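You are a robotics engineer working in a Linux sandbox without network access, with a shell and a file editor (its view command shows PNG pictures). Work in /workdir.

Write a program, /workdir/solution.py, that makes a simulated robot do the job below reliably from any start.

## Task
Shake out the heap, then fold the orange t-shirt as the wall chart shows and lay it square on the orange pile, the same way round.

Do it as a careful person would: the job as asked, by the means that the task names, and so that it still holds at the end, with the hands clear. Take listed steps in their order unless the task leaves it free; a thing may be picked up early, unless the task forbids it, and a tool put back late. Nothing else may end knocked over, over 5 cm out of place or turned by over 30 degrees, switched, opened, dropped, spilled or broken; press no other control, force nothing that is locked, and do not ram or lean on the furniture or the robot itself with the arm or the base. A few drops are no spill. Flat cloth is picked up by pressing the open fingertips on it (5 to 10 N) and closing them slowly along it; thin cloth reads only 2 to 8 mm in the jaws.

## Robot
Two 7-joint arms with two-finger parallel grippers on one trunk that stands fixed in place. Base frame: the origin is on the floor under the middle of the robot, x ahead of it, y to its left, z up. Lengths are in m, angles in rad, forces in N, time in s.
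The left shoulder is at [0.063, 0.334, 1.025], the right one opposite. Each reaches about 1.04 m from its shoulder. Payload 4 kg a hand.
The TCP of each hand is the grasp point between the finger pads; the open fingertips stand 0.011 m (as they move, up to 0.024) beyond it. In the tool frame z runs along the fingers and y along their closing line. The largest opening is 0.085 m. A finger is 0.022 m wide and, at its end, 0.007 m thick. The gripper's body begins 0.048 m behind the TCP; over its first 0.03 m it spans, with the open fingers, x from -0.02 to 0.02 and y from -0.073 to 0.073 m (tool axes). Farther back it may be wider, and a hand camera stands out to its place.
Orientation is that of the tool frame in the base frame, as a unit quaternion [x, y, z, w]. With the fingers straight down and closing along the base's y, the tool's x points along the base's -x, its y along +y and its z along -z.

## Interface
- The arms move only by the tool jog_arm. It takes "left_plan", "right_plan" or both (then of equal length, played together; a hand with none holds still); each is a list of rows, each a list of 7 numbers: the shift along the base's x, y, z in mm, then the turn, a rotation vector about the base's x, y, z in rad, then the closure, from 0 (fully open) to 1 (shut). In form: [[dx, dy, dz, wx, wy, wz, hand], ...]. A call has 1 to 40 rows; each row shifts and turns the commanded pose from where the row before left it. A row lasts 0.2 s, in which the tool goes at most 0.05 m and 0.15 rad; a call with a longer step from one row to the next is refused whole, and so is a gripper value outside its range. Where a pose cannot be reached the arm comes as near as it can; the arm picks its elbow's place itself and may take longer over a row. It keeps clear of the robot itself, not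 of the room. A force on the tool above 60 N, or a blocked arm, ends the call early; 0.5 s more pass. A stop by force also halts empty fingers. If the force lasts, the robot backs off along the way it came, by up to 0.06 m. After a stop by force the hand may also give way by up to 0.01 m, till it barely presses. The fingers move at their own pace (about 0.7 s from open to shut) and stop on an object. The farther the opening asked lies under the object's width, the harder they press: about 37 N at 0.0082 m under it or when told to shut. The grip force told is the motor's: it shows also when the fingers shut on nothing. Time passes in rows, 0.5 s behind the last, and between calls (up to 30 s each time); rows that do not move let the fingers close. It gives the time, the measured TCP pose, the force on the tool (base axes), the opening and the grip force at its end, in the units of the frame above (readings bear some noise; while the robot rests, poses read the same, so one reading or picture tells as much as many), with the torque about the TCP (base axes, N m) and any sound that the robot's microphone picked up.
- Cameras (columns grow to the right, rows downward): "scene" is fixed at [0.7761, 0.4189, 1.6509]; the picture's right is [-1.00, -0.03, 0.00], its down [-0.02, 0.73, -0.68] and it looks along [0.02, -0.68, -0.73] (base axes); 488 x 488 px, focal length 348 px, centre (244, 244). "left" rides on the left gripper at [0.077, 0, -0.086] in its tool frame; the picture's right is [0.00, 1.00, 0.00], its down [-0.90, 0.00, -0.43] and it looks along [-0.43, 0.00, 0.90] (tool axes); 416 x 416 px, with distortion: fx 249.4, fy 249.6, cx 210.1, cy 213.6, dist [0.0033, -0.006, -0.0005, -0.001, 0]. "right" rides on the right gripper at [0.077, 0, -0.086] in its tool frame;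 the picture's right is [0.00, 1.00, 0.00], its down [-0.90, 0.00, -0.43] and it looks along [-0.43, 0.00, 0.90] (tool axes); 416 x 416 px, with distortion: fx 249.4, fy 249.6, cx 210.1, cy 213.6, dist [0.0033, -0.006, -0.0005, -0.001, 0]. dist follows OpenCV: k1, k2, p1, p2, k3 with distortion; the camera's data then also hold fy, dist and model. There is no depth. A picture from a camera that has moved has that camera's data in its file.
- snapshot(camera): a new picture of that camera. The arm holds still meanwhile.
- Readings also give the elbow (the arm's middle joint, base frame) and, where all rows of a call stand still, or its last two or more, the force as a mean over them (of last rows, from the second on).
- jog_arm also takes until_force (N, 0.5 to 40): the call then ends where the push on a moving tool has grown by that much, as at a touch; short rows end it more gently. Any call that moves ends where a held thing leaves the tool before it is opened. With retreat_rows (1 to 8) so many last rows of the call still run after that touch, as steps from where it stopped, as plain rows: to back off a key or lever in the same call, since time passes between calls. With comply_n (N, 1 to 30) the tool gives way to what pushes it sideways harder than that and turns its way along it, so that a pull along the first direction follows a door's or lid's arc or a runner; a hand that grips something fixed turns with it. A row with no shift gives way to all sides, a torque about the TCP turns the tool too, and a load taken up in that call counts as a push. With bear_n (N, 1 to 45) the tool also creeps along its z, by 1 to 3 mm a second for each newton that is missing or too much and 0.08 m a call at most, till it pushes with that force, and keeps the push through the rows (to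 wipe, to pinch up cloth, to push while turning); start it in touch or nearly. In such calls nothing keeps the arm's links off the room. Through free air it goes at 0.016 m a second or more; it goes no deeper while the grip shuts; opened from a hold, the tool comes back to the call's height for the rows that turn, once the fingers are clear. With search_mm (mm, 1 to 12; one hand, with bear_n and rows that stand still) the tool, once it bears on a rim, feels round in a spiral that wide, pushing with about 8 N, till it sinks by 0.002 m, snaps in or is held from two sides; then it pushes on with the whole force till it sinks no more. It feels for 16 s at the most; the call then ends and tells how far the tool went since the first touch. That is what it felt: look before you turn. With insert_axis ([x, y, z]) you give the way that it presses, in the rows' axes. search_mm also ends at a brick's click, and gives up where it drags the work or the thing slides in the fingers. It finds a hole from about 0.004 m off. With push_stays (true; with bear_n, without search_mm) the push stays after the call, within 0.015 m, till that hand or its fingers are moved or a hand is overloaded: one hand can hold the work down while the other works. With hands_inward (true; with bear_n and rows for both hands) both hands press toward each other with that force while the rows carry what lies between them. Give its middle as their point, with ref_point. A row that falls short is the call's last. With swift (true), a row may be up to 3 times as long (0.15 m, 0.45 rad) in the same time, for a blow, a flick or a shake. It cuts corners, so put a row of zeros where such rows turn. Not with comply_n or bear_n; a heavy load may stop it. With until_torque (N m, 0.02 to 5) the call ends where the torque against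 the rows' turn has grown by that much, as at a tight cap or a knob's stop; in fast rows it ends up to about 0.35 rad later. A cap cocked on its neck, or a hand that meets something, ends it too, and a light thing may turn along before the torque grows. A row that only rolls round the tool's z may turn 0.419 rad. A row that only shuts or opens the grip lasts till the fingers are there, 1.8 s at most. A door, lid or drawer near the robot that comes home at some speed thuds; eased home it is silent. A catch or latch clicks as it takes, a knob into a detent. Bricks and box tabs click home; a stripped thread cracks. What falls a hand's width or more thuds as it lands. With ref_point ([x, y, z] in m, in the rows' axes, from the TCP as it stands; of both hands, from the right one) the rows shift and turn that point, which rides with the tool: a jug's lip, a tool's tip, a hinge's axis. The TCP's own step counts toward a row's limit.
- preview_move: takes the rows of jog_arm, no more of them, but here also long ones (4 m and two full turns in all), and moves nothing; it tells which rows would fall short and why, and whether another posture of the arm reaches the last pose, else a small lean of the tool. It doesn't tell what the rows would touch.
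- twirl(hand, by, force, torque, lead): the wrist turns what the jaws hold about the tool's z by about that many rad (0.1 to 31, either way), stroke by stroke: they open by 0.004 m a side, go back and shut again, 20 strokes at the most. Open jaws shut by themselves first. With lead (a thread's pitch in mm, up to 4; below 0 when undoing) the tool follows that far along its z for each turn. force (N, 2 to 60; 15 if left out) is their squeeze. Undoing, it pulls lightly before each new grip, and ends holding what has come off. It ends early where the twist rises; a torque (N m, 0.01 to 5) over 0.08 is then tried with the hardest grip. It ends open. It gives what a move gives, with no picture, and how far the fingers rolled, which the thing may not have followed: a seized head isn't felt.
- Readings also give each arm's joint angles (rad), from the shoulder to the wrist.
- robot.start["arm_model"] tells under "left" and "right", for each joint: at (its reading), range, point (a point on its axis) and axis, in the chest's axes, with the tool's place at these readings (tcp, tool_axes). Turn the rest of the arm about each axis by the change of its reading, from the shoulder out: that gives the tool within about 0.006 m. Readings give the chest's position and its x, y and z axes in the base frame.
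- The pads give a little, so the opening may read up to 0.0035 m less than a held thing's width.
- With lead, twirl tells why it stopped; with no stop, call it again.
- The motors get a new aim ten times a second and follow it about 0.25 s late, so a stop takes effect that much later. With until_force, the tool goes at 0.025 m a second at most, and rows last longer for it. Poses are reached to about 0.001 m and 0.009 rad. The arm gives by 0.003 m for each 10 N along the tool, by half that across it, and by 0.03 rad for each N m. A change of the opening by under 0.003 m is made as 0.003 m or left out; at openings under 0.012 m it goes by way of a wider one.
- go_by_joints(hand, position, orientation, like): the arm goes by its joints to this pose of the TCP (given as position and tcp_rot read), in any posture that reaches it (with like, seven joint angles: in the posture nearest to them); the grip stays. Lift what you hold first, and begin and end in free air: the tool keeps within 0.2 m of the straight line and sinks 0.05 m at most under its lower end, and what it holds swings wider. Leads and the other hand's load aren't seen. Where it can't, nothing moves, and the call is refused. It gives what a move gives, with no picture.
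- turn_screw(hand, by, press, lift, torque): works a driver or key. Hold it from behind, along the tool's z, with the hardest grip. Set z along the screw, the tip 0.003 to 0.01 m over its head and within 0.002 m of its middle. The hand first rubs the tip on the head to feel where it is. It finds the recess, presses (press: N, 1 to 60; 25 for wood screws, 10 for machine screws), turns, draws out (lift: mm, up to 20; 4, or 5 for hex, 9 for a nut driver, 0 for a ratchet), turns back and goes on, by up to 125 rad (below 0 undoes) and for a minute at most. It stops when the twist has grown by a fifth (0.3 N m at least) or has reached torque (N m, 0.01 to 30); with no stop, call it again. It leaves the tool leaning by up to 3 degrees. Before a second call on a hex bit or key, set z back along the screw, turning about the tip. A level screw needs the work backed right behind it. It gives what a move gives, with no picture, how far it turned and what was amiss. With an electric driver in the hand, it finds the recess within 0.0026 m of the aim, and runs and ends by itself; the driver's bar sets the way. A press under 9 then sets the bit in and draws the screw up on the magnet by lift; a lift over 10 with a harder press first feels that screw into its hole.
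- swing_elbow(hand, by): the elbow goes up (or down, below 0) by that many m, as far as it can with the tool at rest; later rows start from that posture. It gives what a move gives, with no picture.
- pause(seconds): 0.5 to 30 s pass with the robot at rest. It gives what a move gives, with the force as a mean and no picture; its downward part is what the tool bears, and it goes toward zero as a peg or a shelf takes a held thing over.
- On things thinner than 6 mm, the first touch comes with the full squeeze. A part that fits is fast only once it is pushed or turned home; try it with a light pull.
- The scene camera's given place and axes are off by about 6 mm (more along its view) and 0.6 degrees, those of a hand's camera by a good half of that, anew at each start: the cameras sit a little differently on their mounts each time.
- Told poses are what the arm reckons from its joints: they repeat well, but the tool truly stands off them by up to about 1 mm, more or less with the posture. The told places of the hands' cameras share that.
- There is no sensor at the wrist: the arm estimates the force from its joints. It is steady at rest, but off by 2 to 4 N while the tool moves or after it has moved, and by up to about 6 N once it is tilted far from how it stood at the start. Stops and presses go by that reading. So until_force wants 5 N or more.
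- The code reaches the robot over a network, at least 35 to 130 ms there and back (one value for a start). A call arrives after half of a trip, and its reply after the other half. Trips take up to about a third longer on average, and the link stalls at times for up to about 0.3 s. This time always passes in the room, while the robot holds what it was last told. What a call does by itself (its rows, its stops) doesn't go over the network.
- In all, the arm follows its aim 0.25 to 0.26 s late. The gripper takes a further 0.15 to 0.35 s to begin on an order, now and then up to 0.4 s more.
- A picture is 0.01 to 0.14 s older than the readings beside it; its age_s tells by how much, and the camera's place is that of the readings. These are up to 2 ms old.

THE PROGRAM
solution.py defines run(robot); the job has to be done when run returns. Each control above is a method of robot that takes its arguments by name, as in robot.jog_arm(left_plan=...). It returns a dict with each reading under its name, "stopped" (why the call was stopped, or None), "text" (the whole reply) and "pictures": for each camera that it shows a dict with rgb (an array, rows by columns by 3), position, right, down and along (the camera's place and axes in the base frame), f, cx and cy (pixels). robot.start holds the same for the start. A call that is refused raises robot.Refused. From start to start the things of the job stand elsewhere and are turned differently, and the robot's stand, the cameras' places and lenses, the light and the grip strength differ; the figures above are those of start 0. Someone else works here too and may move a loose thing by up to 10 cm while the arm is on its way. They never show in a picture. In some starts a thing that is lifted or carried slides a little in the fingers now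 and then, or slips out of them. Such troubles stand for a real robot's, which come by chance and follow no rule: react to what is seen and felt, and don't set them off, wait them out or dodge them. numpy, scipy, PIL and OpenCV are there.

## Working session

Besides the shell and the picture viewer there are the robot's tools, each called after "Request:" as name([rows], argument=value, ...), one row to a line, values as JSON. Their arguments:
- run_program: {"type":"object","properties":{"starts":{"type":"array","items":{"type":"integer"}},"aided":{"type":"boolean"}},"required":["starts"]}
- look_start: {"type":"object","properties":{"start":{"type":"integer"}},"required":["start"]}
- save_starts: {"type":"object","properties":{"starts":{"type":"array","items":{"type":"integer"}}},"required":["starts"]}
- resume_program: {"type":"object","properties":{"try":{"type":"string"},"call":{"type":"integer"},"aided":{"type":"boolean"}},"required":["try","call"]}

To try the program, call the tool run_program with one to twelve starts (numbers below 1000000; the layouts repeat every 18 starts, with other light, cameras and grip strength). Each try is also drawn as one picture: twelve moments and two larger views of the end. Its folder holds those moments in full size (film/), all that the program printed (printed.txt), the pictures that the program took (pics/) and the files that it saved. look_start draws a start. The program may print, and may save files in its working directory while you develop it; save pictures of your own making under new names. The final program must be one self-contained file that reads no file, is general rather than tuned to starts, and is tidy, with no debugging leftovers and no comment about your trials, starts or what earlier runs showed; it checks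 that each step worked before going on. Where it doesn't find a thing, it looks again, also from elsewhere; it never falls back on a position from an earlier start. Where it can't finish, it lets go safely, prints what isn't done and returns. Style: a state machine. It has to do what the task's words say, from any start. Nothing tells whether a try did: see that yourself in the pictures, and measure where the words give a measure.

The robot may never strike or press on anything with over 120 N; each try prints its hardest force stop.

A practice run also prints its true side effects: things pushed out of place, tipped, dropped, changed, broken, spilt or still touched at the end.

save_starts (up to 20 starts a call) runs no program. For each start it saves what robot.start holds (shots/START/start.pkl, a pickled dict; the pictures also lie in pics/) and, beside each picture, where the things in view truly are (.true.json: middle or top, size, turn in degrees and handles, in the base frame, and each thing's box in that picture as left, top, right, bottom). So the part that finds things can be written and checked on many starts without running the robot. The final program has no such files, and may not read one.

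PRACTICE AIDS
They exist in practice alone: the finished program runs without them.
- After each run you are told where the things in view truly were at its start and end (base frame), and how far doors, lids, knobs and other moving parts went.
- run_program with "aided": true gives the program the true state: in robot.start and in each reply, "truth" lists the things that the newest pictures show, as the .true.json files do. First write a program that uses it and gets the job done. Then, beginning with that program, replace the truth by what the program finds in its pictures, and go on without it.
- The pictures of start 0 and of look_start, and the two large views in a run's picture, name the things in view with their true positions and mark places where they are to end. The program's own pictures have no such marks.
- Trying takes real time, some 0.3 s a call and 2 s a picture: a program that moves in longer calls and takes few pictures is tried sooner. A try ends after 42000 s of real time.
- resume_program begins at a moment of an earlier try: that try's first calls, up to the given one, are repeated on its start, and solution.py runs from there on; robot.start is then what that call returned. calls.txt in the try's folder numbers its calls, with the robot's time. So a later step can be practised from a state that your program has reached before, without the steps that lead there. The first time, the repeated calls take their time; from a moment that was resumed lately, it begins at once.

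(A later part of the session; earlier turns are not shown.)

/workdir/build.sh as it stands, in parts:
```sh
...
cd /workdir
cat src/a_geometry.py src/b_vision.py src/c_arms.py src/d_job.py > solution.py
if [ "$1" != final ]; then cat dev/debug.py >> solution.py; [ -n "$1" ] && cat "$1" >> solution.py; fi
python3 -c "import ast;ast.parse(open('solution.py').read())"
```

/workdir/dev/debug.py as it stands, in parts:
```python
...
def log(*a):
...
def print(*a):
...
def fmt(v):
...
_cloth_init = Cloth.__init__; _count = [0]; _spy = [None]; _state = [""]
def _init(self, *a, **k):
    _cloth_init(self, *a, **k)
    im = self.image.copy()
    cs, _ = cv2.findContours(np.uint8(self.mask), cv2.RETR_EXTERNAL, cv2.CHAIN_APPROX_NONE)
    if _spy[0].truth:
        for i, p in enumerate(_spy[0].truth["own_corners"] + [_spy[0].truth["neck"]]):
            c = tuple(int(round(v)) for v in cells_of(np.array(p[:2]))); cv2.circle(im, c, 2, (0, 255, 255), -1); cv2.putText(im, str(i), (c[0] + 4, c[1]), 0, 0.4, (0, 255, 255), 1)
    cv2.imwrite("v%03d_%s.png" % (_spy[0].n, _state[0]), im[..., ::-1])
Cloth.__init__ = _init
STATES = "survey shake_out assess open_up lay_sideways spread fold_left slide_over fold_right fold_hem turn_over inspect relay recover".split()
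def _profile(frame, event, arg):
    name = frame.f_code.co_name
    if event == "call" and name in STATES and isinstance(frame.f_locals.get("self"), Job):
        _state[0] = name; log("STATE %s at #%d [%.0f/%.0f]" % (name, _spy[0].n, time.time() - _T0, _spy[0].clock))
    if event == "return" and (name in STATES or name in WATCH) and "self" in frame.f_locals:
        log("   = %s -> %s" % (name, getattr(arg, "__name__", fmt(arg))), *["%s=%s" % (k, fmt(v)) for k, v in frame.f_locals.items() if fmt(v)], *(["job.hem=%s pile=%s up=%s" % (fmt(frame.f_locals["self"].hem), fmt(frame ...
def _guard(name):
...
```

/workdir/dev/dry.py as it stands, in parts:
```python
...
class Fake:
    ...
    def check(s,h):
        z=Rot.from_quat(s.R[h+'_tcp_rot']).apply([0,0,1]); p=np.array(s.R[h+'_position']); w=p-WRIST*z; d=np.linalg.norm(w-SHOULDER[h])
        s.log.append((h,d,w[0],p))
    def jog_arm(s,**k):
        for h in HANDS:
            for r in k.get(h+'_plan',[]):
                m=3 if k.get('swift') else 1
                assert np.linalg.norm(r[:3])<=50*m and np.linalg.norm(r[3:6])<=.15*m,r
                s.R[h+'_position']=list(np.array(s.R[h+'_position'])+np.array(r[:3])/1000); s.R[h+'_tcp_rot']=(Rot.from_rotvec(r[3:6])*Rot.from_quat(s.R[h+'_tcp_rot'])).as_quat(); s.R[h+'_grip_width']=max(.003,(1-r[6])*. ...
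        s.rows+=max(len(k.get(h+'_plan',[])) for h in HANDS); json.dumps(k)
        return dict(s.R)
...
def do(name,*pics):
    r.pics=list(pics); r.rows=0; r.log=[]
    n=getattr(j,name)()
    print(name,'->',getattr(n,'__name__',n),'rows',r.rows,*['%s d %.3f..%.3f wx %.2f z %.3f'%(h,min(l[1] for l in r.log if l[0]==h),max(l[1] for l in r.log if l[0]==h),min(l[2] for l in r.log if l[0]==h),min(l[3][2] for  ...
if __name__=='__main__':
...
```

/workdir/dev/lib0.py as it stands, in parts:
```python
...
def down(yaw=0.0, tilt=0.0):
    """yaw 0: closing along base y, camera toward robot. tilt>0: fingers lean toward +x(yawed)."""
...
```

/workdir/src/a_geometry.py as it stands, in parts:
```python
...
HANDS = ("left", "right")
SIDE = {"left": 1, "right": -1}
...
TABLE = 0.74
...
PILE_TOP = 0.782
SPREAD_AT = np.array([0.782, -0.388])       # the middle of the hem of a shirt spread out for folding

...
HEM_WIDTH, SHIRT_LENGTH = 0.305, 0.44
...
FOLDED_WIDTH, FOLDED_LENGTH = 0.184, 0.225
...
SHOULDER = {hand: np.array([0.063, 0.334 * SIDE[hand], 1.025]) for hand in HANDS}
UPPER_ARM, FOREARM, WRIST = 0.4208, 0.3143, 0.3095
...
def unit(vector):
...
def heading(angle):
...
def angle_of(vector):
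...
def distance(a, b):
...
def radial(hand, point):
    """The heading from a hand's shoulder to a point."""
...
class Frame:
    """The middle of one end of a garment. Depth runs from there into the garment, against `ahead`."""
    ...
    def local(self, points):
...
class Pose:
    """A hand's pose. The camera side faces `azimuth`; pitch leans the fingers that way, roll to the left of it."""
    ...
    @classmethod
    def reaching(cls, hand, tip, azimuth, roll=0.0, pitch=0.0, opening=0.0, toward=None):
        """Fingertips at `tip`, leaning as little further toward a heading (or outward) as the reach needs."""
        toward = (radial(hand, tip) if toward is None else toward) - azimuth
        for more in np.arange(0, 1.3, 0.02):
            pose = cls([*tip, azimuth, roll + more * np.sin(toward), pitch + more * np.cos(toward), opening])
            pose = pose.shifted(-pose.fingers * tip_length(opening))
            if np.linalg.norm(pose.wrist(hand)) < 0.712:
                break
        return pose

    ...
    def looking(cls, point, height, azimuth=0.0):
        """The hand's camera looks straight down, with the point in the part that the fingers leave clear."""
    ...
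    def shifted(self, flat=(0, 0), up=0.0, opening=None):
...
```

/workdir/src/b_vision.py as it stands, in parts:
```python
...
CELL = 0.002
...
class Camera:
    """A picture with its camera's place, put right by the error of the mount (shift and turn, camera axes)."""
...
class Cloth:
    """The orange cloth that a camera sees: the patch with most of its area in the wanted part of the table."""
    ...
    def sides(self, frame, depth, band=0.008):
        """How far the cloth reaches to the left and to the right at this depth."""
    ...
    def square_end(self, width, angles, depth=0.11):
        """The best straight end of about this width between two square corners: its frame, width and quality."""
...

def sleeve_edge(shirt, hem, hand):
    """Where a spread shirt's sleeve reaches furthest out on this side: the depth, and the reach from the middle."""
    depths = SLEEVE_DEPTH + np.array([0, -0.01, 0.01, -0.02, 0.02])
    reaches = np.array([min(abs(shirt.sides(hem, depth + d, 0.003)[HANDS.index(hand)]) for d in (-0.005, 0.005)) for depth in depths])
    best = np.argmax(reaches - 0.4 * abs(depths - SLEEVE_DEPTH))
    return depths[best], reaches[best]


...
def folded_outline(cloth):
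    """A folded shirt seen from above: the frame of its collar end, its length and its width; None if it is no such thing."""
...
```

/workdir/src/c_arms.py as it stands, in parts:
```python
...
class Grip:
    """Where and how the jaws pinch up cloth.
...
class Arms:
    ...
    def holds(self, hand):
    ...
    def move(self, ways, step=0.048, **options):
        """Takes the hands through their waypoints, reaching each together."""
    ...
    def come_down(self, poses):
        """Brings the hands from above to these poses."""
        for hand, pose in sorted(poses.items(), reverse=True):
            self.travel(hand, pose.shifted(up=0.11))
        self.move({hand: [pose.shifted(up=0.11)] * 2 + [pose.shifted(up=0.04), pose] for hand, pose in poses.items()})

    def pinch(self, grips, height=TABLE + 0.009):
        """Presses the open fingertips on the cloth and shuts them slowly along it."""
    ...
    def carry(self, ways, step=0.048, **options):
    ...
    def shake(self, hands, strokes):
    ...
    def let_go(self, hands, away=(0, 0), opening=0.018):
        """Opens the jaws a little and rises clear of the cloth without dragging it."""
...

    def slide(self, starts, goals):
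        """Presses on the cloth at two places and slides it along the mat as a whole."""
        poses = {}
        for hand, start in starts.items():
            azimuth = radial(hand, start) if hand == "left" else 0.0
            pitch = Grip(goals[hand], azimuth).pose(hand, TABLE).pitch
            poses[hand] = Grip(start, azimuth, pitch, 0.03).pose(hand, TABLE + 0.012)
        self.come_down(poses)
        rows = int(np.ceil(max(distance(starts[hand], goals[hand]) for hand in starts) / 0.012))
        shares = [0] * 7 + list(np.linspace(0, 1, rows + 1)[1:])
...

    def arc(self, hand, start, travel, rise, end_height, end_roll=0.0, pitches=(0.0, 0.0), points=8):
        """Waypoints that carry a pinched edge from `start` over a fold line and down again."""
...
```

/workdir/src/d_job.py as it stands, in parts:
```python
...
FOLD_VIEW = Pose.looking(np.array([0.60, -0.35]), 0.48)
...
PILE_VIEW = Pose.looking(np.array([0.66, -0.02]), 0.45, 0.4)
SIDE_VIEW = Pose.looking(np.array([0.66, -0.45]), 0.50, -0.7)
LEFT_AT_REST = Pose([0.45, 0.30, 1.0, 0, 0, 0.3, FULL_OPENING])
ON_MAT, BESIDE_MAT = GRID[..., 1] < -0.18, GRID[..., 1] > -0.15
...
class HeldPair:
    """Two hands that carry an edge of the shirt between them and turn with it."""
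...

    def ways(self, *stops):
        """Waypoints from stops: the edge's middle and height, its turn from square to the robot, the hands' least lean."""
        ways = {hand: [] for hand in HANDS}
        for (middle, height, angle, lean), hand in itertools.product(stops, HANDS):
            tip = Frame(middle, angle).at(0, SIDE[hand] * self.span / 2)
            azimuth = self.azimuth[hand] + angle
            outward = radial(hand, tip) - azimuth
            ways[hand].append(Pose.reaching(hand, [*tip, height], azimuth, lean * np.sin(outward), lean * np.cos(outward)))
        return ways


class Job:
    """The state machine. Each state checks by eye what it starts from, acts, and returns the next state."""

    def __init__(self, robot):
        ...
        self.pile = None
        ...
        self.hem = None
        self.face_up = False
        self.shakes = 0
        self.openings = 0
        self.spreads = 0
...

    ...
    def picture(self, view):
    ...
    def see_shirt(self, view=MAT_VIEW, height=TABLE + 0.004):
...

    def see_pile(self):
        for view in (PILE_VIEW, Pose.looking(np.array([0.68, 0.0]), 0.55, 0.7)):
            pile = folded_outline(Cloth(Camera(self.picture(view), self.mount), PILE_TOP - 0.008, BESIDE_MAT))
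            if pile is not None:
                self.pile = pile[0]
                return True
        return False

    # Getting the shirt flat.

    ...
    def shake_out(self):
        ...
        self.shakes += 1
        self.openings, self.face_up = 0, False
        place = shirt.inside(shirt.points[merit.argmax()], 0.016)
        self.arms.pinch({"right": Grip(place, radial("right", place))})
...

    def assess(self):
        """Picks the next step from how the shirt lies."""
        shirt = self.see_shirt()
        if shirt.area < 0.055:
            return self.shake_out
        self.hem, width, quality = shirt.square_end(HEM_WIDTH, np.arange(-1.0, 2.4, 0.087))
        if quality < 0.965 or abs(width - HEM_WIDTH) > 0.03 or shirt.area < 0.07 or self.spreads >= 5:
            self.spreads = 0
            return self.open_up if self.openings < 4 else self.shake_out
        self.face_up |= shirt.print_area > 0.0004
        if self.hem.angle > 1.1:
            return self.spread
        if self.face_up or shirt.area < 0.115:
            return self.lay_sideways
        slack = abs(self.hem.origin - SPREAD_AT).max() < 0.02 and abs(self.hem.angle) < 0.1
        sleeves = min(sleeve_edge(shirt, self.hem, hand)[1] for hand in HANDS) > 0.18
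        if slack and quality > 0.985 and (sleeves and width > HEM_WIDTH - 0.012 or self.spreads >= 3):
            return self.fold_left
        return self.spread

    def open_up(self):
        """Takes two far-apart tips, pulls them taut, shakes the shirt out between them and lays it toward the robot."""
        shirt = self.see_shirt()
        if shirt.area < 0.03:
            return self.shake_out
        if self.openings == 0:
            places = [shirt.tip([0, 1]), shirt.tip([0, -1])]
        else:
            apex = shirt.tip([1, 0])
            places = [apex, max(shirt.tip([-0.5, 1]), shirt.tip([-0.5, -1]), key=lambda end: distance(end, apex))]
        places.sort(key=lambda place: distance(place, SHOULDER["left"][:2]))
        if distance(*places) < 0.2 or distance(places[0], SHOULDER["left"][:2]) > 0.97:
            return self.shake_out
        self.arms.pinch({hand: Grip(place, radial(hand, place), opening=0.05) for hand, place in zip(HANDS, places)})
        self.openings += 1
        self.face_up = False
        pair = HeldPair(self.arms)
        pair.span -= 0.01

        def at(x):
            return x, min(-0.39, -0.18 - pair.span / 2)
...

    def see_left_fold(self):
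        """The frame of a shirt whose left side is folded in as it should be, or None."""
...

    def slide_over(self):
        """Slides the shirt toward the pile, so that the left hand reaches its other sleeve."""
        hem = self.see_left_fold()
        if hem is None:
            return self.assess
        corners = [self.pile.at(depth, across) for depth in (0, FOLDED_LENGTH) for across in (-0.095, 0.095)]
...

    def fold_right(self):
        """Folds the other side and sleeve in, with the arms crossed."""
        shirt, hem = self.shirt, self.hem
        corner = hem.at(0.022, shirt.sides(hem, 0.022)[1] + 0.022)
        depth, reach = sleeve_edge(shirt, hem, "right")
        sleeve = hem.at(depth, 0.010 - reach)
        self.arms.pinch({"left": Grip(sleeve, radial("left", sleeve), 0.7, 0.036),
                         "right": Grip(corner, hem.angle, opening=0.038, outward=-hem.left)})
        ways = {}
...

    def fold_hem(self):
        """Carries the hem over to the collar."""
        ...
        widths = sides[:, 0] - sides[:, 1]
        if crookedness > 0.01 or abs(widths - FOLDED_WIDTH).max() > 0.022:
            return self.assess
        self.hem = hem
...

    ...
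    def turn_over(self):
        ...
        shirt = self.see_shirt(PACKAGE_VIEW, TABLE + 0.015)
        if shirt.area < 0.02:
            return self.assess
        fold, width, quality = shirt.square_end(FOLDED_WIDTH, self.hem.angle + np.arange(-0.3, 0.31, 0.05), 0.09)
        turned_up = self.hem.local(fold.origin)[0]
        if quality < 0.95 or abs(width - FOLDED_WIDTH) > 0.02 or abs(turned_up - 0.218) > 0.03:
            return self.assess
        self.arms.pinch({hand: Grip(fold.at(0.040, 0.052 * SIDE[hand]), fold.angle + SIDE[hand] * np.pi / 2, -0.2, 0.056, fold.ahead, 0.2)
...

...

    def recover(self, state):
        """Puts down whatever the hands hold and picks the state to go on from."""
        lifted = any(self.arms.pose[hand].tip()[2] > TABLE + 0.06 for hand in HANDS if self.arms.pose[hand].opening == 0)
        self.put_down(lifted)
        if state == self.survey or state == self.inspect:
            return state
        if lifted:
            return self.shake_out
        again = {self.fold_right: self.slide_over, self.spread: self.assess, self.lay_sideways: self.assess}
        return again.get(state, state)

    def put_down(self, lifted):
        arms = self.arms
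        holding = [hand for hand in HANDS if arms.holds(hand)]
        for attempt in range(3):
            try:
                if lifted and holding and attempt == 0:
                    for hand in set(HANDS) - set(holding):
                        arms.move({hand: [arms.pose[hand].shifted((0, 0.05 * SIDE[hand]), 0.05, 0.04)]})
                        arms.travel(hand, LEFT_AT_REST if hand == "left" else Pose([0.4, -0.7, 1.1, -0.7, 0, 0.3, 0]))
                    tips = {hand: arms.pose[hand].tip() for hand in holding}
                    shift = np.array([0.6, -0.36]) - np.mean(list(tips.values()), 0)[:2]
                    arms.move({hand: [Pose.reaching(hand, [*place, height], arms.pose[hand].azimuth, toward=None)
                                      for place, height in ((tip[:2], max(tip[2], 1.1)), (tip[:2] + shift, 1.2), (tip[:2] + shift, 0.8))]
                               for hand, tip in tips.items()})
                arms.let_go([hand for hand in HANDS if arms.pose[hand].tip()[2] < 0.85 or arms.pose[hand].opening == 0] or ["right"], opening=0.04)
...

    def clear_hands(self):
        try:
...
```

```bash
cd /workdir && sed -n '/STATE spread/,$p' runs/021_start31/log.txt | grep -vE "travel|picture" | cut -c1-250 | head -70
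```

```text
STATE spread at #40 [802/105]
  #43 [814/117] come_down<pinch | l [0.73, -0.256, 0.782] F[0, -1, 3] w47.6 q[0.7, 1.3, -0.0, 0.5, 0.0, 0.7, -0.0] | r [0.726, -0.52, 0.772] F[0, 0, 0] w47.2 q[-0.3, 1.2, 0.0, 0.7, -0.0, 1.3, 0.3]
  #44 [947/126] pinch<take_hem | l [0.727, -0.26, 0.768] F[-3, -3, 7] w3.5 q[0.7, 1.4, -0.0, 0.5, 0.0, 0.6, 0.0] | r [0.728, -0.518, 0.766] F[0, 3, 6] w3.9 q[-0.3, 1.2, 0.0, 0.7, -0.0, 1.3, 0.3]
  #45 [1018/130] carry<spread | l [0.349, -0.25, 1.22] F[-1, -3, 0] w3.1 q[1.1, 0.4, -0.1, 0.9, 0.1, 1.2, -0.5] | r [0.342, -0.504, 1.226] F[0, 2, 0] w3.9 q[-0.4, -0.4, 0.1, 1.7, 0.0, 1.2, 0.6]
  #46 [1100/135] carry<spread | l [0.759, -0.252, 0.766] F[-2, -1, 4] w3.1 q[0.7, 1.4, -0.1, 0.5, 0.1, 0.5, -0.1] | r [0.767, -0.511, 0.775] F[-2, 0, 1] w3.9 q[-0.2, 1.3, 0.1, 0.5, -0.1, 1.3, 0.3]
  #47 [1137/139] let_go<spread | l [0.738, -0.235, 0.872] F[0, -1, 1] w40.6 q[0.7, 1.1, -0.1, 0.7, 0.1, 0.6, -0.1] | r [0.765, -0.511, 0.893] F[-1, -1, 1] w40.2 q[-0.2, 1.2, 0.1, 0.2, -0.1, 1.7, 0.3]
   = spread -> assess pair=Pair(0.241 -0.04) y=-0.388 job.hem=F(0.749 -0.393 -1deg) pile=F(0.760 -0.077 -26deg) up=False
STATE assess at #47 [1137/139]
  #51 snap right {'own_corners':[[0.784,-0.249,0.755],[0.776,-0.519,0.742],[0.431,-0.562,0.749],[0.425,-0.219,0.747]],'neck':[0.387,-0.381,0.72],'lies_open':0.87,'top_z':0.78}
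   = assess -> fold_left width=0.303 quality=0.994 slack=True sleeves=True shirt=Cloth(0.124 p0) job.hem=F(0.787 -0.383 -1deg) pile=F(0.760 -0.077 -26deg) up=False
STATE fold_left at #51 [1146/150]
  #54 snap right {'own_corners':[[0.784,-0.249,0.755],[0.776,-0.519,0.742],[0.431,-0.562,0.749],[0.425,-0.219,0.747]],'neck':[0.387,-0.381,0.72],'lies_open':0.87,'top_z':0.78}
  #57 [1158/163] come_down<pinch | l [0.765, -0.257, 0.776] F[-1, -2, 2] w47.2 q[0.7, 1.4, -0.0, 0.5, 0.0, 0.5, 0.0] | r [0.475, -0.197, 0.772] F[0, 1, 0] w37.8 q[0.4, 0.7, 0.0, 1.9, 0.1, 0.6, -0.5]
  #58 [1210/166] pinch<fold_left | l [0.764, -0.259, 0.767] F[-4, -2, 5] w3.9 q[0.7, 1.4, -0.0, 0.5, 0.0, 0.5, -0.0] | r [0.475, -0.215, 0.767] F[-1, 2, 7] w3.5 q[0.3, 0.7, 0.0, 1.9, 0.1, 0.6, -0.4]
  #59 [1260/169] carry<fold_left | l [0.757, -0.318, 0.769] F[-4, -1, 6] w3.9 q[0.7, 1.4, -0.0, 0.5, 0.0, 0.2, -0.1] | r [0.472, -0.379, 0.772] F[0, 1, 2] w3.5 q[-0.9, 1.0, -0.5, 1.7, -0.2, 0.8, 0.7]
  #60 [1303/172] let_go<fold_left | l [0.731, -0.307, 0.862] F[-1, -2, -3] w17.9 q[0.8, 1.2, 0.0, 0.8, 0.0, 0.3, -0.1] | r [0.47, -0.416, 0.883] F[1, 0, 4] w17.5 q[-1.0, 0.8, -0.6, 1.6, -0.2, 1.1, 0.6]
   = fold_left -> slide_over shirt=Cloth(0.125 p0) hem=F(0.787 -0.384 -1deg) _=0.305 quality=0.997 corner=[0.772,-0.263] depth=0.315 reach=0.184 sleeve=[0.474,-0.218] place=[0.474,-0.218] more=0.004 roll=0.700 radius=0.070 job.hem=F(0.787 -0.384 -1de
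STATE slide_over at #60 [1303/172]
  #64 snap right {'own_corners':[[0.778,-0.313,0.765],[0.784,-0.516,0.742],[0.441,-0.561,0.749],[0.427,-0.345,0.755]],'neck':[0.387,-0.378,0.724],'lies_open':0.68,'top_z':0.779}
   = see_left_fold -> F(0.792 -0.395 -2deg) shirt=Cloth(0.095 p0) hem=F(0.792 -0.395 -2deg) crookedness=0.002 widths=[0.225,0.233,0.235] good=True
  #67 [1327/191] come_down<slide | l [0.726, -0.321, 0.784] F[-1, 0, 0] w30.0 q[0.8, 1.4, -0.0, 0.5, 0.0, 0.5, -0.0] | r [0.445, -0.32, 0.776] F[-2, 0, 1] w29.6 q[0.0, 0.6, -0.0, 2.1, 0.0, 0.5, -0.0]
  #68 [1380/195] slide<slide_over | l [0.72, -0.245, 0.767] F[-2, -4, 9] w30.4 q[0.7, 1.2, -0.1, 0.9, 0.0, 0.2, 0.1] | r [0.44, -0.227, 0.769] F[-2, -3, 6] w30.0 q[0.3, 0.6, 0.0, 2.0, -0.0, 0.5, -0.3]
  #69 [1397/196] slide<slide_over | l [0.698, -0.221, 0.864] F[-1, -2, 1] w30.0 q[0.6, 1.0, -0.1, 1.1, 0.0, 0.2, 0.1] | r [0.439, -0.226, 0.886] F[-1, 0, 0] w29.6 q[0.3, 0.4, 0.0, 1.9, -0.0, 0.8, -0.3]
   = slide_over -> slide_over clear=-0.227 goal=F(0.782 -0.319 -5deg) hem=F(0.792 -0.395 -2deg) job.hem=F(0.787 -0.384 -1deg) pile=F(0.760 -0.077 -26deg) up=False
STATE slide_over at #69 [1397/196]
  #73 snap right {'own_corners':[[0.769,-0.212,0.758],[0.764,-0.467,0.742],[0.432,-0.518,0.749],[0.421,-0.253,0.754]],'neck':[0.39,-0.284,0.718],'lies_open':0.71,'top_z':0.767}
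   = see_left_fold -> F(0.782 -0.318 -4deg) shirt=Cloth(0.099 p0) hem=F(0.782 -0.318 -4deg) crookedness=0.007 widths=[0.252,0.24,0.241] good=True
   = slide_over -> fold_right clear=-0.227 goal=F(0.782 -0.319 -5deg) hem=F(0.782 -0.318 -4deg) job.hem=F(0.782 -0.318 -4deg) pile=F(0.760 -0.077 -26deg) up=False
STATE fold_right at #73 [1403/204]
  #76 [1414/216] come_down<pinch | l [0.446, -0.503, 0.779] F[-2, 0, 2] w35.9 q[1.1, 1.4, -0.0, 0.5, 0.1, 0.5, -0.0] | r [0.75, -0.463, 0.775] F[-2, 0, 2] w37.8 q[-0.2, 1.2, 0.0, 0.6, -0.1, 1.3, 0.2]
  #77 [1460/219] pinch<fold_right | l [0.448, -0.503, 0.766] F[-2, 0, 7] w3.9 q[1.1, 1.4, -0.0, 0.5, 0.1, 0.5, -0.0] | r [0.751, -0.444, 0.766] F[-1, -2, 6] w3.1 q[-0.2, 1.2, 0.0, 0.6, -0.1, 1.3, 0.2]
  #78 [1531/223] carry<fold_right | l [0.454, -0.288, 0.775] F[-1, -2, 1] w3.9 q[0.8, 1.1, -0.2, 1.7, 0.2, -0.7, 0.1] | r [0.754, -0.364, 0.771] F[-1, 1, 1] w3.1 q[0.3, 1.4, 0.4, 0.5, 0.3, 1.4, -0.3]
  #79 snap left {'own_corners':[[0.77,-0.218,0.758],[0.768,-0.38,0.755],[0.46,-0.305,0.753],[0.42,-0.256,0.753]],'neck':[0.393,-0.287,0.717],'lies_open':0.5,'top_z':0.779}
  #80 [1576/226] let_go<fold_right | l [0.441, -0.244, 0.873] F[-2, -2, 1] w17.9 q[0.7, 0.8, -0.2, 1.9, 0.2, -0.6, 0.1] | r [0.754, -0.328, 0.88] F[-1, 1, 1] w17.9 q[0.3, 1.3, 0.4, 0.3, 0.3, 1.7, -0.2]
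STATE fold_hem at #80 [1576/226]
  #84 snap right {'own_corners':[[0.77,-0.219,0.758],[0.773,-0.37,0.758],[0.446,-0.312,0.764],[0.421,-0.256,0.754]],'neck':[0.394,-0.287,0.717],'lies_open':0.5,'top_z':0.785}
  #87 [1604/250] come_down<pinch | l [0.763, -0.23, 0.773] F[-2, -2, 1] w47.2 q[0.6, 1.4, -0.0, 0.5, -0.0, 0.6, 0.1] | r [0.754, -0.396, 0.774] F[1, 1, 0] w47.2 q[-0.2, 1.0, -0.0, 1.1, -0.2, 0.8, 0.9]
  #88 [1665/254] pinch<fold_hem | l [0.763, -0.233, 0.767] F[-4, -2, 8] w3.5 q[0.6, 1.4, -0.0, 0.5, -0.0, 0.6, 0.1] | r [0.755, -0.394, 0.769] F[-1, 3, 7] w4.7 q[-0.2, 1.1, -0.0, 1.1, -0.2, 0.8, 0.9]
  #89 [1767/259] carry<fold_hem | l [0.426, -0.192, 0.791] F[-3, -4, 1] w3.5 q[1.1, 0.8, 0.1, 1.9, -0.0, -0.2, -0.3] | r [0.409, -0.376, 0.793] F[0, 3, 0] w4.7 q[-1.4, 1.1, -1.0, 2.5, -0.8, -0.2, 2.1]
  #90 snap left {'own_corners':[[0.429,-0.196,0.781],[0.431,-0.36,0.797],[0.454,-0.316,0.755],[0.429,-0.259,0.751]],'neck':[0.388,-0.287,0.725],'lies_open':0.25,'top_z':0.797}
  #91 snap right {'own_corners':[[0.429,-0.196,0.781],[0.431,-0.36,0.797],[0.454,-0.316,0.755],[0.429,-0.259,0.751]],'neck':[0.388,-0.287,0.725],'lies_open':0.25,'top_z':0.797}
  #92 [1810/262] let_go<fold_hem | l [0.389, -0.169, 0.9] F[-2, -1, 0] w25.7 q[1.2, 0.5, 0.2, 2.0, -0.1, -0.0, -0.2] | r [0.369, -0.392, 0.903] F[0, 1, 0] w26.1 q[-1.7, 0.5, -1.1, 2.4, -0.7, 0.4, 1.9]
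   = fold_hem -> turn_over shirt=Cloth(0.068 p0) hem=F(0.777 -0.326 -5deg) crookedness=0.007 sides=[[0.106,-0.089],[0.09,-0.088],[0.09,-0.088],[0.091,-0.088],[0.092,-0.086],[0.091,-0.084],[0.092,-0.083],[0.094,-0.083]] widths=[0.195,0.178,0.178,0.179
STATE turn_over at #92 [1810/262]
  #96 snap right {'own_corners':[[0.42,-0.17,0.778],[0.428,-0.351,0.797],[0.454,-0.315,0.756],[0.429,-0.259,0.752]],'neck':[0.388,-0.287,0.725],'lies_open':0.25,'top_z':0.799}
  #99 snap right {'own_corners':[[0.42,-0.17,0.778],[0.428,-0.351,0.797],[0.454,-0.315,0.756],[0.429,-0.259,0.752]],'neck':[0.388,-0.287,0.725],'lies_open':0.25,'top_z':0.799}
  #102 [1842/290] come_down<pinch | l [0.558, -0.248, 0.78] F[-1, -1, 1] w56.6 q[0.7, 1.3, 0.0, 0.5, -0.5, 1.2, -2.0] | r [0.551, -0.356, 0.775] F[1, 0, 1] w56.6 q[-0.2, 0.9, 0.0, 1.4, -0.2, 1.0, -1.3]
  #103 [1913/294] pinch<turn_over | l [0.531, -0.246, 0.774] F[1, -1, 6] w8.2 q[0.7, 1.2, -0.0, 0.7, -0.6, 1.1, -2.0] | r [0.521, -0.353, 0.77] F[0, 1, 10] w7.4 q[-0.2, 0.9, 0.0, 1.6, -0.2, 1.0, -1.3]
  #104 [1967/296] carry<turn_over | l [0.523, -0.236, 1.066] F[-1, -4, 0] w7.4 q[0.7, 0.9, 0.1, 0.5, -0.5, 1.4, -2.2] | r [0.518, -0.356, 1.071] F[0, 5, 0] w7.4 q[-0.2, 0.4, 0.0, 1.4, -0.2, 1.5, -1.4]
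  #105 [2037/300] carry<turn_over | l [0.797, -0.032, 0.969] F[-4, -4, -1] w7.4 q[0.3, 0.9, -0.1, 1.1, -0.5, 0.4, -1.1] | r [0.752, -0.134, 0.972] F[3, 4, -1] w7.0 q[0.8, 0.7, 0.5, 1.5, 0.4, 0.3, -2.7]
  #106 [2101/302] carry<turn_over | l [0.604, 0.06, 0.817] F[-4, -5, 0] w7.4 q[-0.2, 0.9, -0.7, 2.0, -0.3, -0.4, -0.8] | r [0.56, -0.044, 0.821] F[1, 4, 1] w7.0 q[1.5, 1.0, 0.9, 2.0, -0.1, 0.0, -2.8]
  #107 [2148/305] let_go<turn_over | l [0.565, 0.089, 0.923] F[-1, -2, -1] w29.6 q[-0.3, 0.6, -0.8, 2.1, -0.4, -0.2, -0.8] | r [0.519, -0.032, 0.907] F[-1, 3, 0] w30.4 q[1.7, 0.8, 1.1, 2.0, -0.2, 0.2, -2.7]
      ! right hand out of reach, approached as far as the arm can: row 7 (row 7: the arm would meet the robot's body; short by 0.022 m and 0.0 rad)
   = turn_over -> inspect shirt=Cloth(0.031 p0) fold=F(0.562 -0.304 -4deg) width=0.188 quality=1.000 turned_up=0.217 pile=F(0.760 -0.076 -26deg) job.hem=F(0.777 -0.326 -5deg) pile=F(0.760 -0.076 -26deg) up=False
STATE inspect at #107 [2148/305]
  #111 snap right {'own_corners':[[0.78,0.031,0.742],[0.731,-0.13,0.793],[0.664,-0.047,0.787],[0.732,0.001,0.79]],'neck':[0.753,-0.06,0.788],'lies_open':0.3,'top_z':0.818}
   = inspect -> None top=Cloth(0.039 p23) frame=F(0.765 -0.068 -26deg) length=0.214 width=0.209 corners=[[-0.006,-0.0],[0.006,0.022],[0.005,-0.004],[0.017,0.019]] job.hem=F(0.777 -0.326 -5deg) pile=F(0.760 -0.076 -26deg) up=False
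PRINT Not done: the shirt does not lie square on the pile.
mount [-1.3  1.8 -0.9 -1.4 -2.7 -0.1] true pile [([0.66, -0.031, 0.771], -115.0), ([0.669, -0.026, 0.75], -117.0)]
  #114 snap right {'own_corners':[[0.78,0.031,0.742],[0.731,-0.13,0.793],[0.664,-0.047,0.787],[0.732,0.001,0.79]],'neck':[0.753,-0.06,0.788],'lies_open':0.3,'top_z':0.818}
```

```bash
cd /workdir && cp -r src dev/src_021 && python3 - <<'EOF'
import re
p='src/d_job.py'; s=open(p).read()

# --- HeldPair
a=s.index('    def ways(self, *stops):'); b=s.index('class Job:')
s=s[:a]+'''    def ways(self, *stops):
        """Waypoints from stops: the edge's middle, height and turn from square to the robot, and the least lean."""
        ways = {hand: [] for hand in HANDS}
        for (middle, height, angle, lean), hand in itertools.product(stops, HANDS):
            tip = Frame(middle, angle).at(0, SIDE[hand] * self.span / 2)
            outward = radial(hand, tip)
            twist = np.clip(self.azimuth[hand] + angle - outward, -0.7, 0.7)
            pose = Pose.reaching(hand, [*tip, height], outward + twist, -lean * np.sin(twist), lean * np.cos(twist))
            ways[hand].append(pose.shifted(up=0.011 * np.sin(abs(pose.pitch))))
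        return ways


'''+s[b:]

s=s.replace("        self.face_up = False\n        self.shakes = 0\n","        self.tips = None\n        self.shakes = 0\n")

# --- unfolding
a=s.index('    def see_pile(self):'); b=s.index('    # Getting the shirt flat.')
s=s[:a]+'''    def see_pile(self):
        for view in (PILE_VIEW, HIGH_PILE_VIEW):
            outline = folded_outline(Cloth(Camera(self.picture(view), self.mount), PILE_TOP - 0.008, BESIDE_MAT))
            if outline is not None and abs(np.subtract(outline[1:], (FOLDED_LENGTH, FOLDED_WIDTH))).max() < 0.025:
                self.pile = outline[0]
                return True
        return False

'''+s[b:]
s=s.replace('SIDE_VIEW = Pose.looking','HIGH_PILE_VIEW = Pose.looking(np.array([0.68, 0.0]), 0.55, 0.7)\nSIDE_VIEW = Pose.looking')
s=s.replace("        self.openings, self.face_up = 0, False\n","        self.openings, self.spreads, self.tips = 0, 0, None\n")

a=s.index('    def assess(self):'); b=s.index('    def see_left_fold(self):')
s=s[:a]+'''    def assess(self):
        """Picks the next step from how the shirt lies."""
        self.see_pile()
        shirt = self.see_shirt()
        if shirt.area < 0.055:
            return self.shake_out
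        hem, width, quality = shirt.square_end(HEM_WIDTH, np.arange(-0.7, 0.71, 0.087))
        if quality < 0.965 or abs(width - HEM_WIDTH) > 0.03 or shirt.area < 0.07:
            return self.open_up if self.openings < 4 and not self.spreads else self.shake_out
        self.hem = hem
        if shows_front(shirt, hem):
            return self.swap_sleeves
        in_place = abs(hem.origin - SPREAD_AT).max() < 0.02 and abs(hem.angle) < 0.1
        smooth = quality > 0.985 and width > HEM_WIDTH - 0.015 and shirt.area > 0.115
        if self.spreads and in_place and smooth:
            return self.fold_left
        return self.spread if self.spreads < 3 else self.shake_out

    def take_tips(self, places):
        """Pinches two tips of the shirt. Where the left hand works under the right arm, both lean out of the way."""
        under = angle_of(places[0] - places[1]) % (2 * np.pi) > 2.0
        self.arms.pinch({hand: Grip(place, radial(hand, place), lean * under, 0.05)
                         for hand, place, lean in zip(HANDS, places, (0.8, 0.5))})
        self.spreads, self.tips = 0, None
        pair = HeldPair(self.arms)
        pair.span -= 0.01
        return pair

    def open_up(self):
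        """Takes two far-apart tips, pulls them taut, shakes the shirt out between them and lays it toward the robot."""
        shirt = self.see_shirt()
        if shirt.area < 0.03:
            return self.shake_out
        if self.tips is not None:
            places = [shirt.inside(tip, 0.016) for tip in self.tips]
        elif self.openings == 0:
            places = [shirt.tip([0, 1]), shirt.tip([0, -1])]
        else:
            apex = shirt.tip([1, 0])
            places = [apex, max(shirt.tip([-0.5, 1]), shirt.tip([-0.5, -1]), key=lambda end: distance(end, apex))]
            places.sort(key=lambda place: distance(place, SHOULDER["left"][:2]))
        if distance(*places) < 0.2 or distance(places[0], SHOULDER["left"][:2]) > 0.97:
            return self.shake_out
        self.openings += 1
        pair = self.take_tips(places)

        def at(x):
            return x, min(-0.39, -0.18 - pair.span / 2)

        turn = pair.angle * 0.6 if pair.angle > 0.4 else pair.angle
        self.arms.carry(pair.ways((pair.middle, 0.93, turn, 0.7 * (pair.angle > 0.4)), (at(0.65), 1.15, 0, 0.9)))
        more = (min(0.56, pair.span + 0.2) - pair.span) / 2 + 0.01
        self.arms.carry({hand: [self.arms.pose[hand].shifted((0, SIDE[hand] * more))] for hand in HANDS}, until_force=6)
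        pair.span = HeldPair(self.arms).span - 0.015
        self.arms.carry(pair.ways((at(0.65), 1.15, 0, 0.9)))
        self.arms.shake(HANDS, [(-0.14, 0), (-0.14, 0), (0, 0), (0, 0), (-0.14, 0), (-0.14, 0), (0, 0)])
        self.arms.carry(pair.ways((at(0.78), 1.077, 0, 0.9), (at(0.46), TABLE + 0.012, 0, 0)))
        self.arms.let_go(HANDS, opening=0.04)
        return self.assess

    def swap_sleeves(self):
        """Puts the sleeves down a quarter turn round. Taken up by the other hands, they turn the shirt face down."""
        places = []
        for hand in HANDS:
            depth, reach = sleeve_edge(self.shirt, self.hem, hand)
            places.append(self.shirt.inside(self.hem.at(depth, SIDE[hand] * (reach + 0.05)), 0.016))
        pair = self.take_tips(places)
        pair.span = min(pair.span, 0.39)
        laid = Frame((0.625, -0.315), 1.88)
        self.arms.carry(pair.ways((pair.middle, 0.93, pair.angle, 0), ((0.58, -0.45), 1.13, 0.4, 0.8),
                                  ((0.60, -0.52), 1.10, 0.9, 0.8)))
        self.arms.carry(pair.ways(((0.60, -0.48), 0.93, 1.25, 0.8), ((0.62, -0.36), 0.79, 1.7, 0.8),
                                  (laid.origin, TABLE + 0.018, laid.angle, 0.75)))
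        self.arms.let_go(HANDS, opening=0.03)
        self.openings, self.tips = 0, [laid.at(0, -SIDE[hand] * (pair.span / 2 + 0.05)) for hand in HANDS]
        return self.open_up

    def spread(self):
        """Hangs the shirt by its hem before the table and draws it out over the edge."""
        grips = {}
        for hand in HANDS:
            place = self.shirt.inside(self.hem.at(-0.01, SIDE[hand] * (HEM_WIDTH / 2 + 0.01)), 0.022)
            grips[hand] = Grip(place, radial(hand, place) + (0.3 if hand == "right" else 0))
        self.arms.pinch(grips)
        self.spreads += 1
        pair = HeldPair(self.arms)
        pair.span -= 0.004
        x, y = SPREAD_AT
        self.arms.carry(pair.ways((pair.middle - 0.03 * self.hem.ahead, 0.87, pair.angle, 0),
                                  ((0.53, y + 0.03), 1.215, 0.3 * pair.angle, 0.6), ((0.355, y), 1.205, 0, 0.6)))
        self.arms.carry(pair.ways(((0.355, y), 0.96, 0, 0.4), ((0.585, y), 0.778, 0, 0.2), ((x - 0.016, y), TABLE + 0.008, 0, 0)))
        self.arms.brush_off()
        return self.assess

    # Folding.

    def fold_side(self, side, sleeve, more, height, roll, pitches):
        """The right hand carries the hem's corner over the fold line and the left hand the sleeve, as told."""
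        hem, sign = self.hem, SIDE[side]
        edge = self.shirt.sides(hem, 0.022)[HANDS.index(side)]
        corner = Grip(hem.at(0.022, edge - sign * 0.022), hem.angle, 0.3 * (sign > 0), 0.038, sign * hem.left)
        self.arms.pinch({"left": sleeve, "right": corner})
        ways = {}
        for hand, grip, more, landing in (("left", sleeve, more, (height, roll, pitches)),
                                          ("right", corner, -0.008, (0.016, sign * 0.7, (corner.pitch,) * 2))):
            travel = 2 * abs(hem.local(grip.place)[1]) - FOLDED_WIDTH + more
            ways[hand] = self.arms.arc(hand, grip.place, -sign * travel * hem.left, 0.425 * travel, *landing)
        self.arms.carry(ways, 0.03)
        self.arms.let_go(HANDS, -sign * 0.012 * hem.left)

    def fold_left(self):
        """Folds the side and sleeve nearer to the pile in."""
        shirt, seen = self.see_shirt(FOLD_VIEW), self.hem
        hem, _, quality = shirt.square_end(HEM_WIDTH, seen.angle + np.array([-0.05, 0, 0.05]))
        if quality < 0.98 or distance(hem.origin, seen.origin) > 0.015:
            return self.assess
        self.hem = hem
        depth, reach = sleeve_edge(shirt, hem, "left")
        sleeve = Grip(hem.at(depth, reach - 0.022), hem.angle, 0.55, 0.038, hem.left)
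        self.fold_side("left", sleeve, -0.008, 0.02, -0.6, (0.55, 0.4))
        return self.slide_over

'''+s[b:]

s=s.replace('''        hem = self.see_left_fold()
        if hem is None:
            return self.assess''','''        hem = self.see_left_fold()
        if hem is None:
            return self.shake_out''')
a=s.index('    def fold_right(self):'); b=s.index('    def fold_hem(self):')
s=s[:a]+'''    def fold_right(self):
        """Folds the other side and sleeve in."""
        depth, reach = sleeve_edge(self.shirt, self.hem, "right")
        place = self.hem.at(depth, 0.010 - reach)
        self.fold_side("right", Grip(place, radial("left", place), 0.7, 0.036), -0.052, 0.03, 0, (0.7, 1.05))
        return self.fold_hem

'''+s[b:]
s=s.replace('''abs(widths - FOLDED_WIDTH).max() > 0.022:
            return self.assess''','''abs(widths - FOLDED_WIDTH).max() > 0.022:
            return self.shake_out''')
s=s.replace('''        if shirt.area < 0.02:
            return self.assess''','''        if shirt.area < 0.02:
            return self.shake_out''')
s=s.replace('''abs(turned_up - 0.218) > 0.03:
            return self.assess''','''abs(turned_up - 0.218) > 0.03:
            return self.shake_out''')

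a=s.index('    def recover(self, state):'); b=s.index('    def clear_hands(self):')
s=s[:a]+'''    def recover(self, state):
        """Puts down whatever the hands hold and picks the state to go on from."""
        arms = self.arms
        shut = [hand for hand in HANDS if arms.pose[hand].opening == 0]
        lifted = any(arms.holds(hand) and arms.pose[hand].tip()[2] > TABLE + 0.06 for hand in shut)
        low = [hand for hand in HANDS if hand in shut or arms.pose[hand].tip()[2] < TABLE + 0.1]
        steps = [lambda: self.lower_to_mat(shut)] * lifted + [lambda: arms.let_go(low, opening=0.04)] * bool(low)
        for step in steps:
            try:
                step()
            except Upset as upset:
                print(f"letting go: {upset}")
        if lifted:
            return self.shake_out
        again = {self.fold_right: self.slide_over, self.spread: self.assess, self.swap_sleeves: self.assess}
        return again.get(state, state)

    def lower_to_mat(self, hands):
        tips = {hand: self.arms.pose[hand].tip() for hand in hands}
        shift = np.array([0.6, -0.39]) - np.mean(list(tips.values()), 0)[:2]
        self.arms.move({hand: [Pose.reaching(hand, [*place, height], self.arms.pose[hand].azimuth, least=0.7)
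                               for place, height in ((tip[:2], max(tip[2], 1.1)), (tip[:2] + shift, 1.15), (tip[:2] + shift, 0.8))]
                        for hand, tip in tips.items()})

'''+s[b:]
open(p,'w').write(s)

p='src/a_geometry.py'; s=open(p).read()
s=s.replace("SPREAD_AT = np.array([0.782, -0.388])","SPREAD_AT = np.array([0.780, -0.388])")
s=s.replace("opening=0.0, toward=None):","opening=0.0, toward=None, least=0.0):").replace("np.arange(0, 1.3, 0.02)","np.arange(least, 1.3, 0.02)")
open(p,'w').write(s)
p='src/d_job.py'; s=open(p).read()
s=s.replace('''            pose = Pose.reaching(hand, [*tip, height], outward + twist, -lean * np.sin(twist), lean * np.cos(twist))''','''            pose = Pose.reaching(hand, [*tip, height], outward + twist, least=lean)''')
open(p,'w').write(s)

p='src/b_vision.py'; s=open(p).read()
s=s.replace('''def sleeve_edge(shirt, hem, hand):''','''def shows_front(shirt, hem):
    """Whether the print on the chest shows, rather than its top on a shoulder part that has flopped over."""
    return np.count_nonzero(hem.local(shirt.print)[0] < 0.235) * CELL ** 2 > 0.0003


def sleeve_edge(shirt, hem, hand):''')
open(p,'w').write(s)

p='src/c_arms.py'; s=open(p).read()
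s=s.replace('''    def slide(self, starts, goals):''','''    def brush_off(self):
        """Opens both hands and moves them apart just over the mat, so that the corners they held lie flat."""
        ways = {}
        for hand in HANDS:
            pose = self.pose[hand].shifted(opening=0.03)
            apart = SIDE[hand] * heading(pose.azimuth + np.pi / 2)
            ways[hand] = [pose] * 4 + [pose.shifted(0.015 * apart), pose.shifted(0.03 * apart, 0.002),
                                       pose.shifted(0.035 * apart, 0.03), pose.shifted(-0.04 * pose.fingers, 0.08)]
        self.move(ways)

    def slide(self, starts, goals):''')
s=s.replace("for hand, pose in sorted(poses.items(), reverse=True):","for hand, pose in sorted(poses.items()):")
open(p,'w').write(s)

p='dev/debug.py'; s=open(p).read()
s=s.replace("open_up lay_sideways spread","open_up swap_sleeves spread").replace('''"job.hem=%s pile=%s up=%s" % (fmt(frame.f_locals["self"].hem), fmt(frame.f_locals["self"].pile), frame.f_locals["self"].face_up)''','''"pile=%s" % fmt(frame.f_locals["self"].pile)''')
s=s.replace('''def _init(self, *a, **k):
    _cloth_init(self, *a, **k)
''','''def _init(self, *a, **k):
    _cloth_init(self, *a, **k)
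    if a[2] is BESIDE_MAT and _state[0] == "assess": return
''')
open(p,'w').write(s)

p='dev/dry.py'; s=open(p).read()
s=s.replace("        s.log.append((h,d,w[0],p))\n","""        s.log.append((h,d,w[0],p,s.gap()))
    def chain(s,h):
        z=Rot.from_quat(s.R[h+'_tcp_rot']).apply([0,0,1]); p=np.array(s.R[h+'_position']); w=p-WRIST*z; v=w-SHOULDER[h]; d=min(np.linalg.norm(v),.733)
        lift=np.arctan2(np.hypot(*v[:2]),v[2])-np.arccos((UPPER_ARM**2+d*d-FOREARM**2)/(2*UPPER_ARM*d))
        e=SHOULDER[h]+UPPER_ARM*np.array([*(np.sin(lift)*unit(v[:2])),np.cos(lift)])
        return np.vstack([np.linspace(a,b,12) for a,b in ((SHOULDER[h],e),(e,w),(w,p-.09*z))])
    def gap(s):
        a,b=s.chain('left'),s.chain('right'); return np.linalg.norm(a[:,None]-b,axis=-1).min()
""")
s=s.replace("'rows',r.rows,","'rows',r.rows,'gap %.3f'%min([l[4] for l in r.log]+[9]),")
s=s.replace("""                s.R[h+'_position']=list(""","""                s.R[h+'_position']=list(""")
s=s.replace("""        for h in HANDS:
            for r in k.get(h+'_plan',[]):
""","""        for i in range(max(len(k.get(h+'_plan',[])) for h in HANDS)):
            for h,r in [(h,k[h+'_plan'][i]) for h in HANDS if h+'_plan' in k]:
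""")
open(p,'w').write(s)
EOF
cat > dev/dry_steps.py <<'EOF'
import glob
def pic(run,n): return '%s/pics/%03d'%(run,n)
PILE='020_start1/pics/138'
j.pile=Frame((.813,.03),.05); j.see_pile=lambda:True
do('shake_out','004_start1/pics/003')
do('open_up','004_start1/pics/013')
do('open_up','004_start10/pics/027')
j.openings=2; do('open_up',pic('021_start34',126))
for run,n in (('021_start37',102),('021_start39',129),('021_start33',158),('021_start30',40),('021_start31',40)):
    j.spreads=0; do('assess',pic(run,n)); do('swap_sleeves'); print(j.tips); do('spread')
j.tips=[np.array([.85,-.24]),np.array([.39,-.39])]
class C:
    area=.1
    def inside(s,p,i): return p+unit(np.array([.62,-.31])-p)*.045
old=j.see_shirt; j.see_shirt=lambda *a:C(); do('open_up'); j.see_shirt=old
S='007_start1/pics/'+sorted(glob.glob('runs/007_start1/pics/*right.png'))[-1][-13:-10]
j.spreads=1;do('assess',S); print(j.hem.origin,j.hem.angle,[sleeve_edge(j.shirt,j.hem,h) for h in HANDS])
do('swap_sleeves')
do('fold_left',S)
do('assess',pic('021_start31',51)); do('fold_left',pic('021_start31',54))
do('slide_over',pic('021_start31',64))
do('slide_over',pic('021_start31',73)); do('slide_over',pic('021_start31',73))
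F=['017_start1/pics/'+f[-13:-10] for f in sorted(glob.glob('runs/017_start1/pics/*right.png'))]
do('slide_over',F[-3]); print(j.hem.origin,j.hem.angle)
do('fold_right')
do('fold_hem',F[-1]); print(j.hem.origin,j.hem.angle)
do('turn_over','019_start1/pics/113')
do('inspect',PILE); print(j.not_done)
j.arms.pose['right']=j.arms.pose['right'].shifted(opening=0); j.arms.reading['right_grip_width']=.003; print(j.recover(j.spread)); j.clear_hands()
EOF
ls runs/021_start34/v12*; python3 dev/dry.py
```

```text
runs/021_start34/v124_assess.png
runs/021_start34/v126_open_up.png
shake_out -> open_up rows 58 gap 0.577 left d 0.402..0.402 wx 0.36 z 1.000 right d 0.481..0.718 wx 0.26 z 0.771
open_up -> assess rows 63 gap 0.328 left d 0.550..0.721 wx 0.30 z 0.773 right d 0.481..0.655 wx 0.26 z 0.770
open_up -> assess rows 69 gap 0.301 left d 0.402..0.722 wx 0.30 z 0.773 right d 0.454..0.626 wx 0.26 z 0.770Traceback (most recent call last):
  File "/workdir/dev/dry.py", line 41, in <module>
    exec(open('dev/dry_steps.py').read())
    ~~~~^^^^^^^^^^^^^^^^^^^^^^^^^^^^^^^^^
  File "<string>", line 8, in <module>
  File "/workdir/dev/dry.py", line 38, in do
    n=getattr(j,name)()
  File "solution", line 673, in open_up
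  File "solution", line 598, in see_shirt
  File "solution", line 595, in picture
  File "/workdir/dev/dry.py", line 34, in snapshot
    return dict(pictures={camera:load('runs/'+f+'_right.png')})
                                 ~~~~^^^^^^^^^^^^^^^^^^^^^^^^
  File "/workdir/dev/dry.py", line 5, in load
    p=json.load(open(f[:-4]+'.json')); p['rgb']=np.array(Image.open(f).convert('RGB')); return p
                ~~~~^^^^^^^^^^^^^^^^
FileNotFoundError: [Errno 2] No such file or directory: 'runs/021_start34/pics/126_right.json'
```

```bash
cd /workdir && ls runs/021_start34/pics | grep png | tr '\n' ' '; echo; grep -c REFUSED runs/021_start34/log.txt; ls runs/021_start31/pics | grep png | tr '\n' ' '; ls runs/021_start37/pics | grep png | tr '\n' ' '; ls runs/021_start39/pics | grep png | tr '\n' ' '; ls runs/021_start33/pics | grep png | tr '\n' ' '
```

```text
000_left.png 000_right.png 000_scene.png 006_right.png 010_right.png 014_right.png 016_right.png 020_right.png 034_right.png 055_right.png 071_right.png 085_right.png 089_right.png 101_right.png 104_right.png 106_right.png 108_right.png 120_right.png 138_right.png 140_right.png 157_right.png 159_right.png 172_right.png 183_right.png 200_right.png 202_right.png 219_right.png 231_right.png 242_right.png 253_right.png 269_right.png 
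2
000_left.png 000_right.png 000_scene.png 006_right.png 010_right.png 014_right.png 016_right.png 020_right.png 035_right.png 056_right.png 072_right.png 076_right.png 089_right.png 100_right.png 107_left.png 114_right.png 121_left.png 122_right.png 128_right.png 131_right.png 145_right.png 149_right.png 000_left.png 000_right.png 000_scene.png 006_right.png 010_right.png 013_right.png 016_right.png 019_right.png 033_right.png 055_right.png 071_right.png 084_right.png 097_right.png 115_right.png 117_right.png 135_right.png 148_right.png 161_right.png 174_right.png 176_right.png 193_right.png 195_right.png 212_right.png 225_right.png 227_right.png 000_left.png 000_right.png 000_scene.png 006_right.png 010_right.png 013_right.png 016_right.png 019_right.png 033_right.png 055_right.png 071_right.png 083_right.png 096_right.png 114_right.png 116_right.png 128_right.png 146_right.png 148_right.png 165_right.png 178_right.png 180_right.png 197_right.png 199_right.png 216_right.png 228_right.png 241_right.png 244_right.png 255_right.png 258_right.png 000_left.png 000_right.png 000_scene.png 006_right.png 010_right.png 014_right.png 016_right.png 020_right.png 034_right.png 056_right.png 058_right.png 078_right.png 093_right.png 107_right.png 110_right.png 122_right.png 126_right.png 128_right.png 130_right.png 142_right.png 159_right.png 161_right.png 178_right.png 180_right.png 197_right.png 210_right.png 221_right.png 232_right.png 248_right.png 
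```

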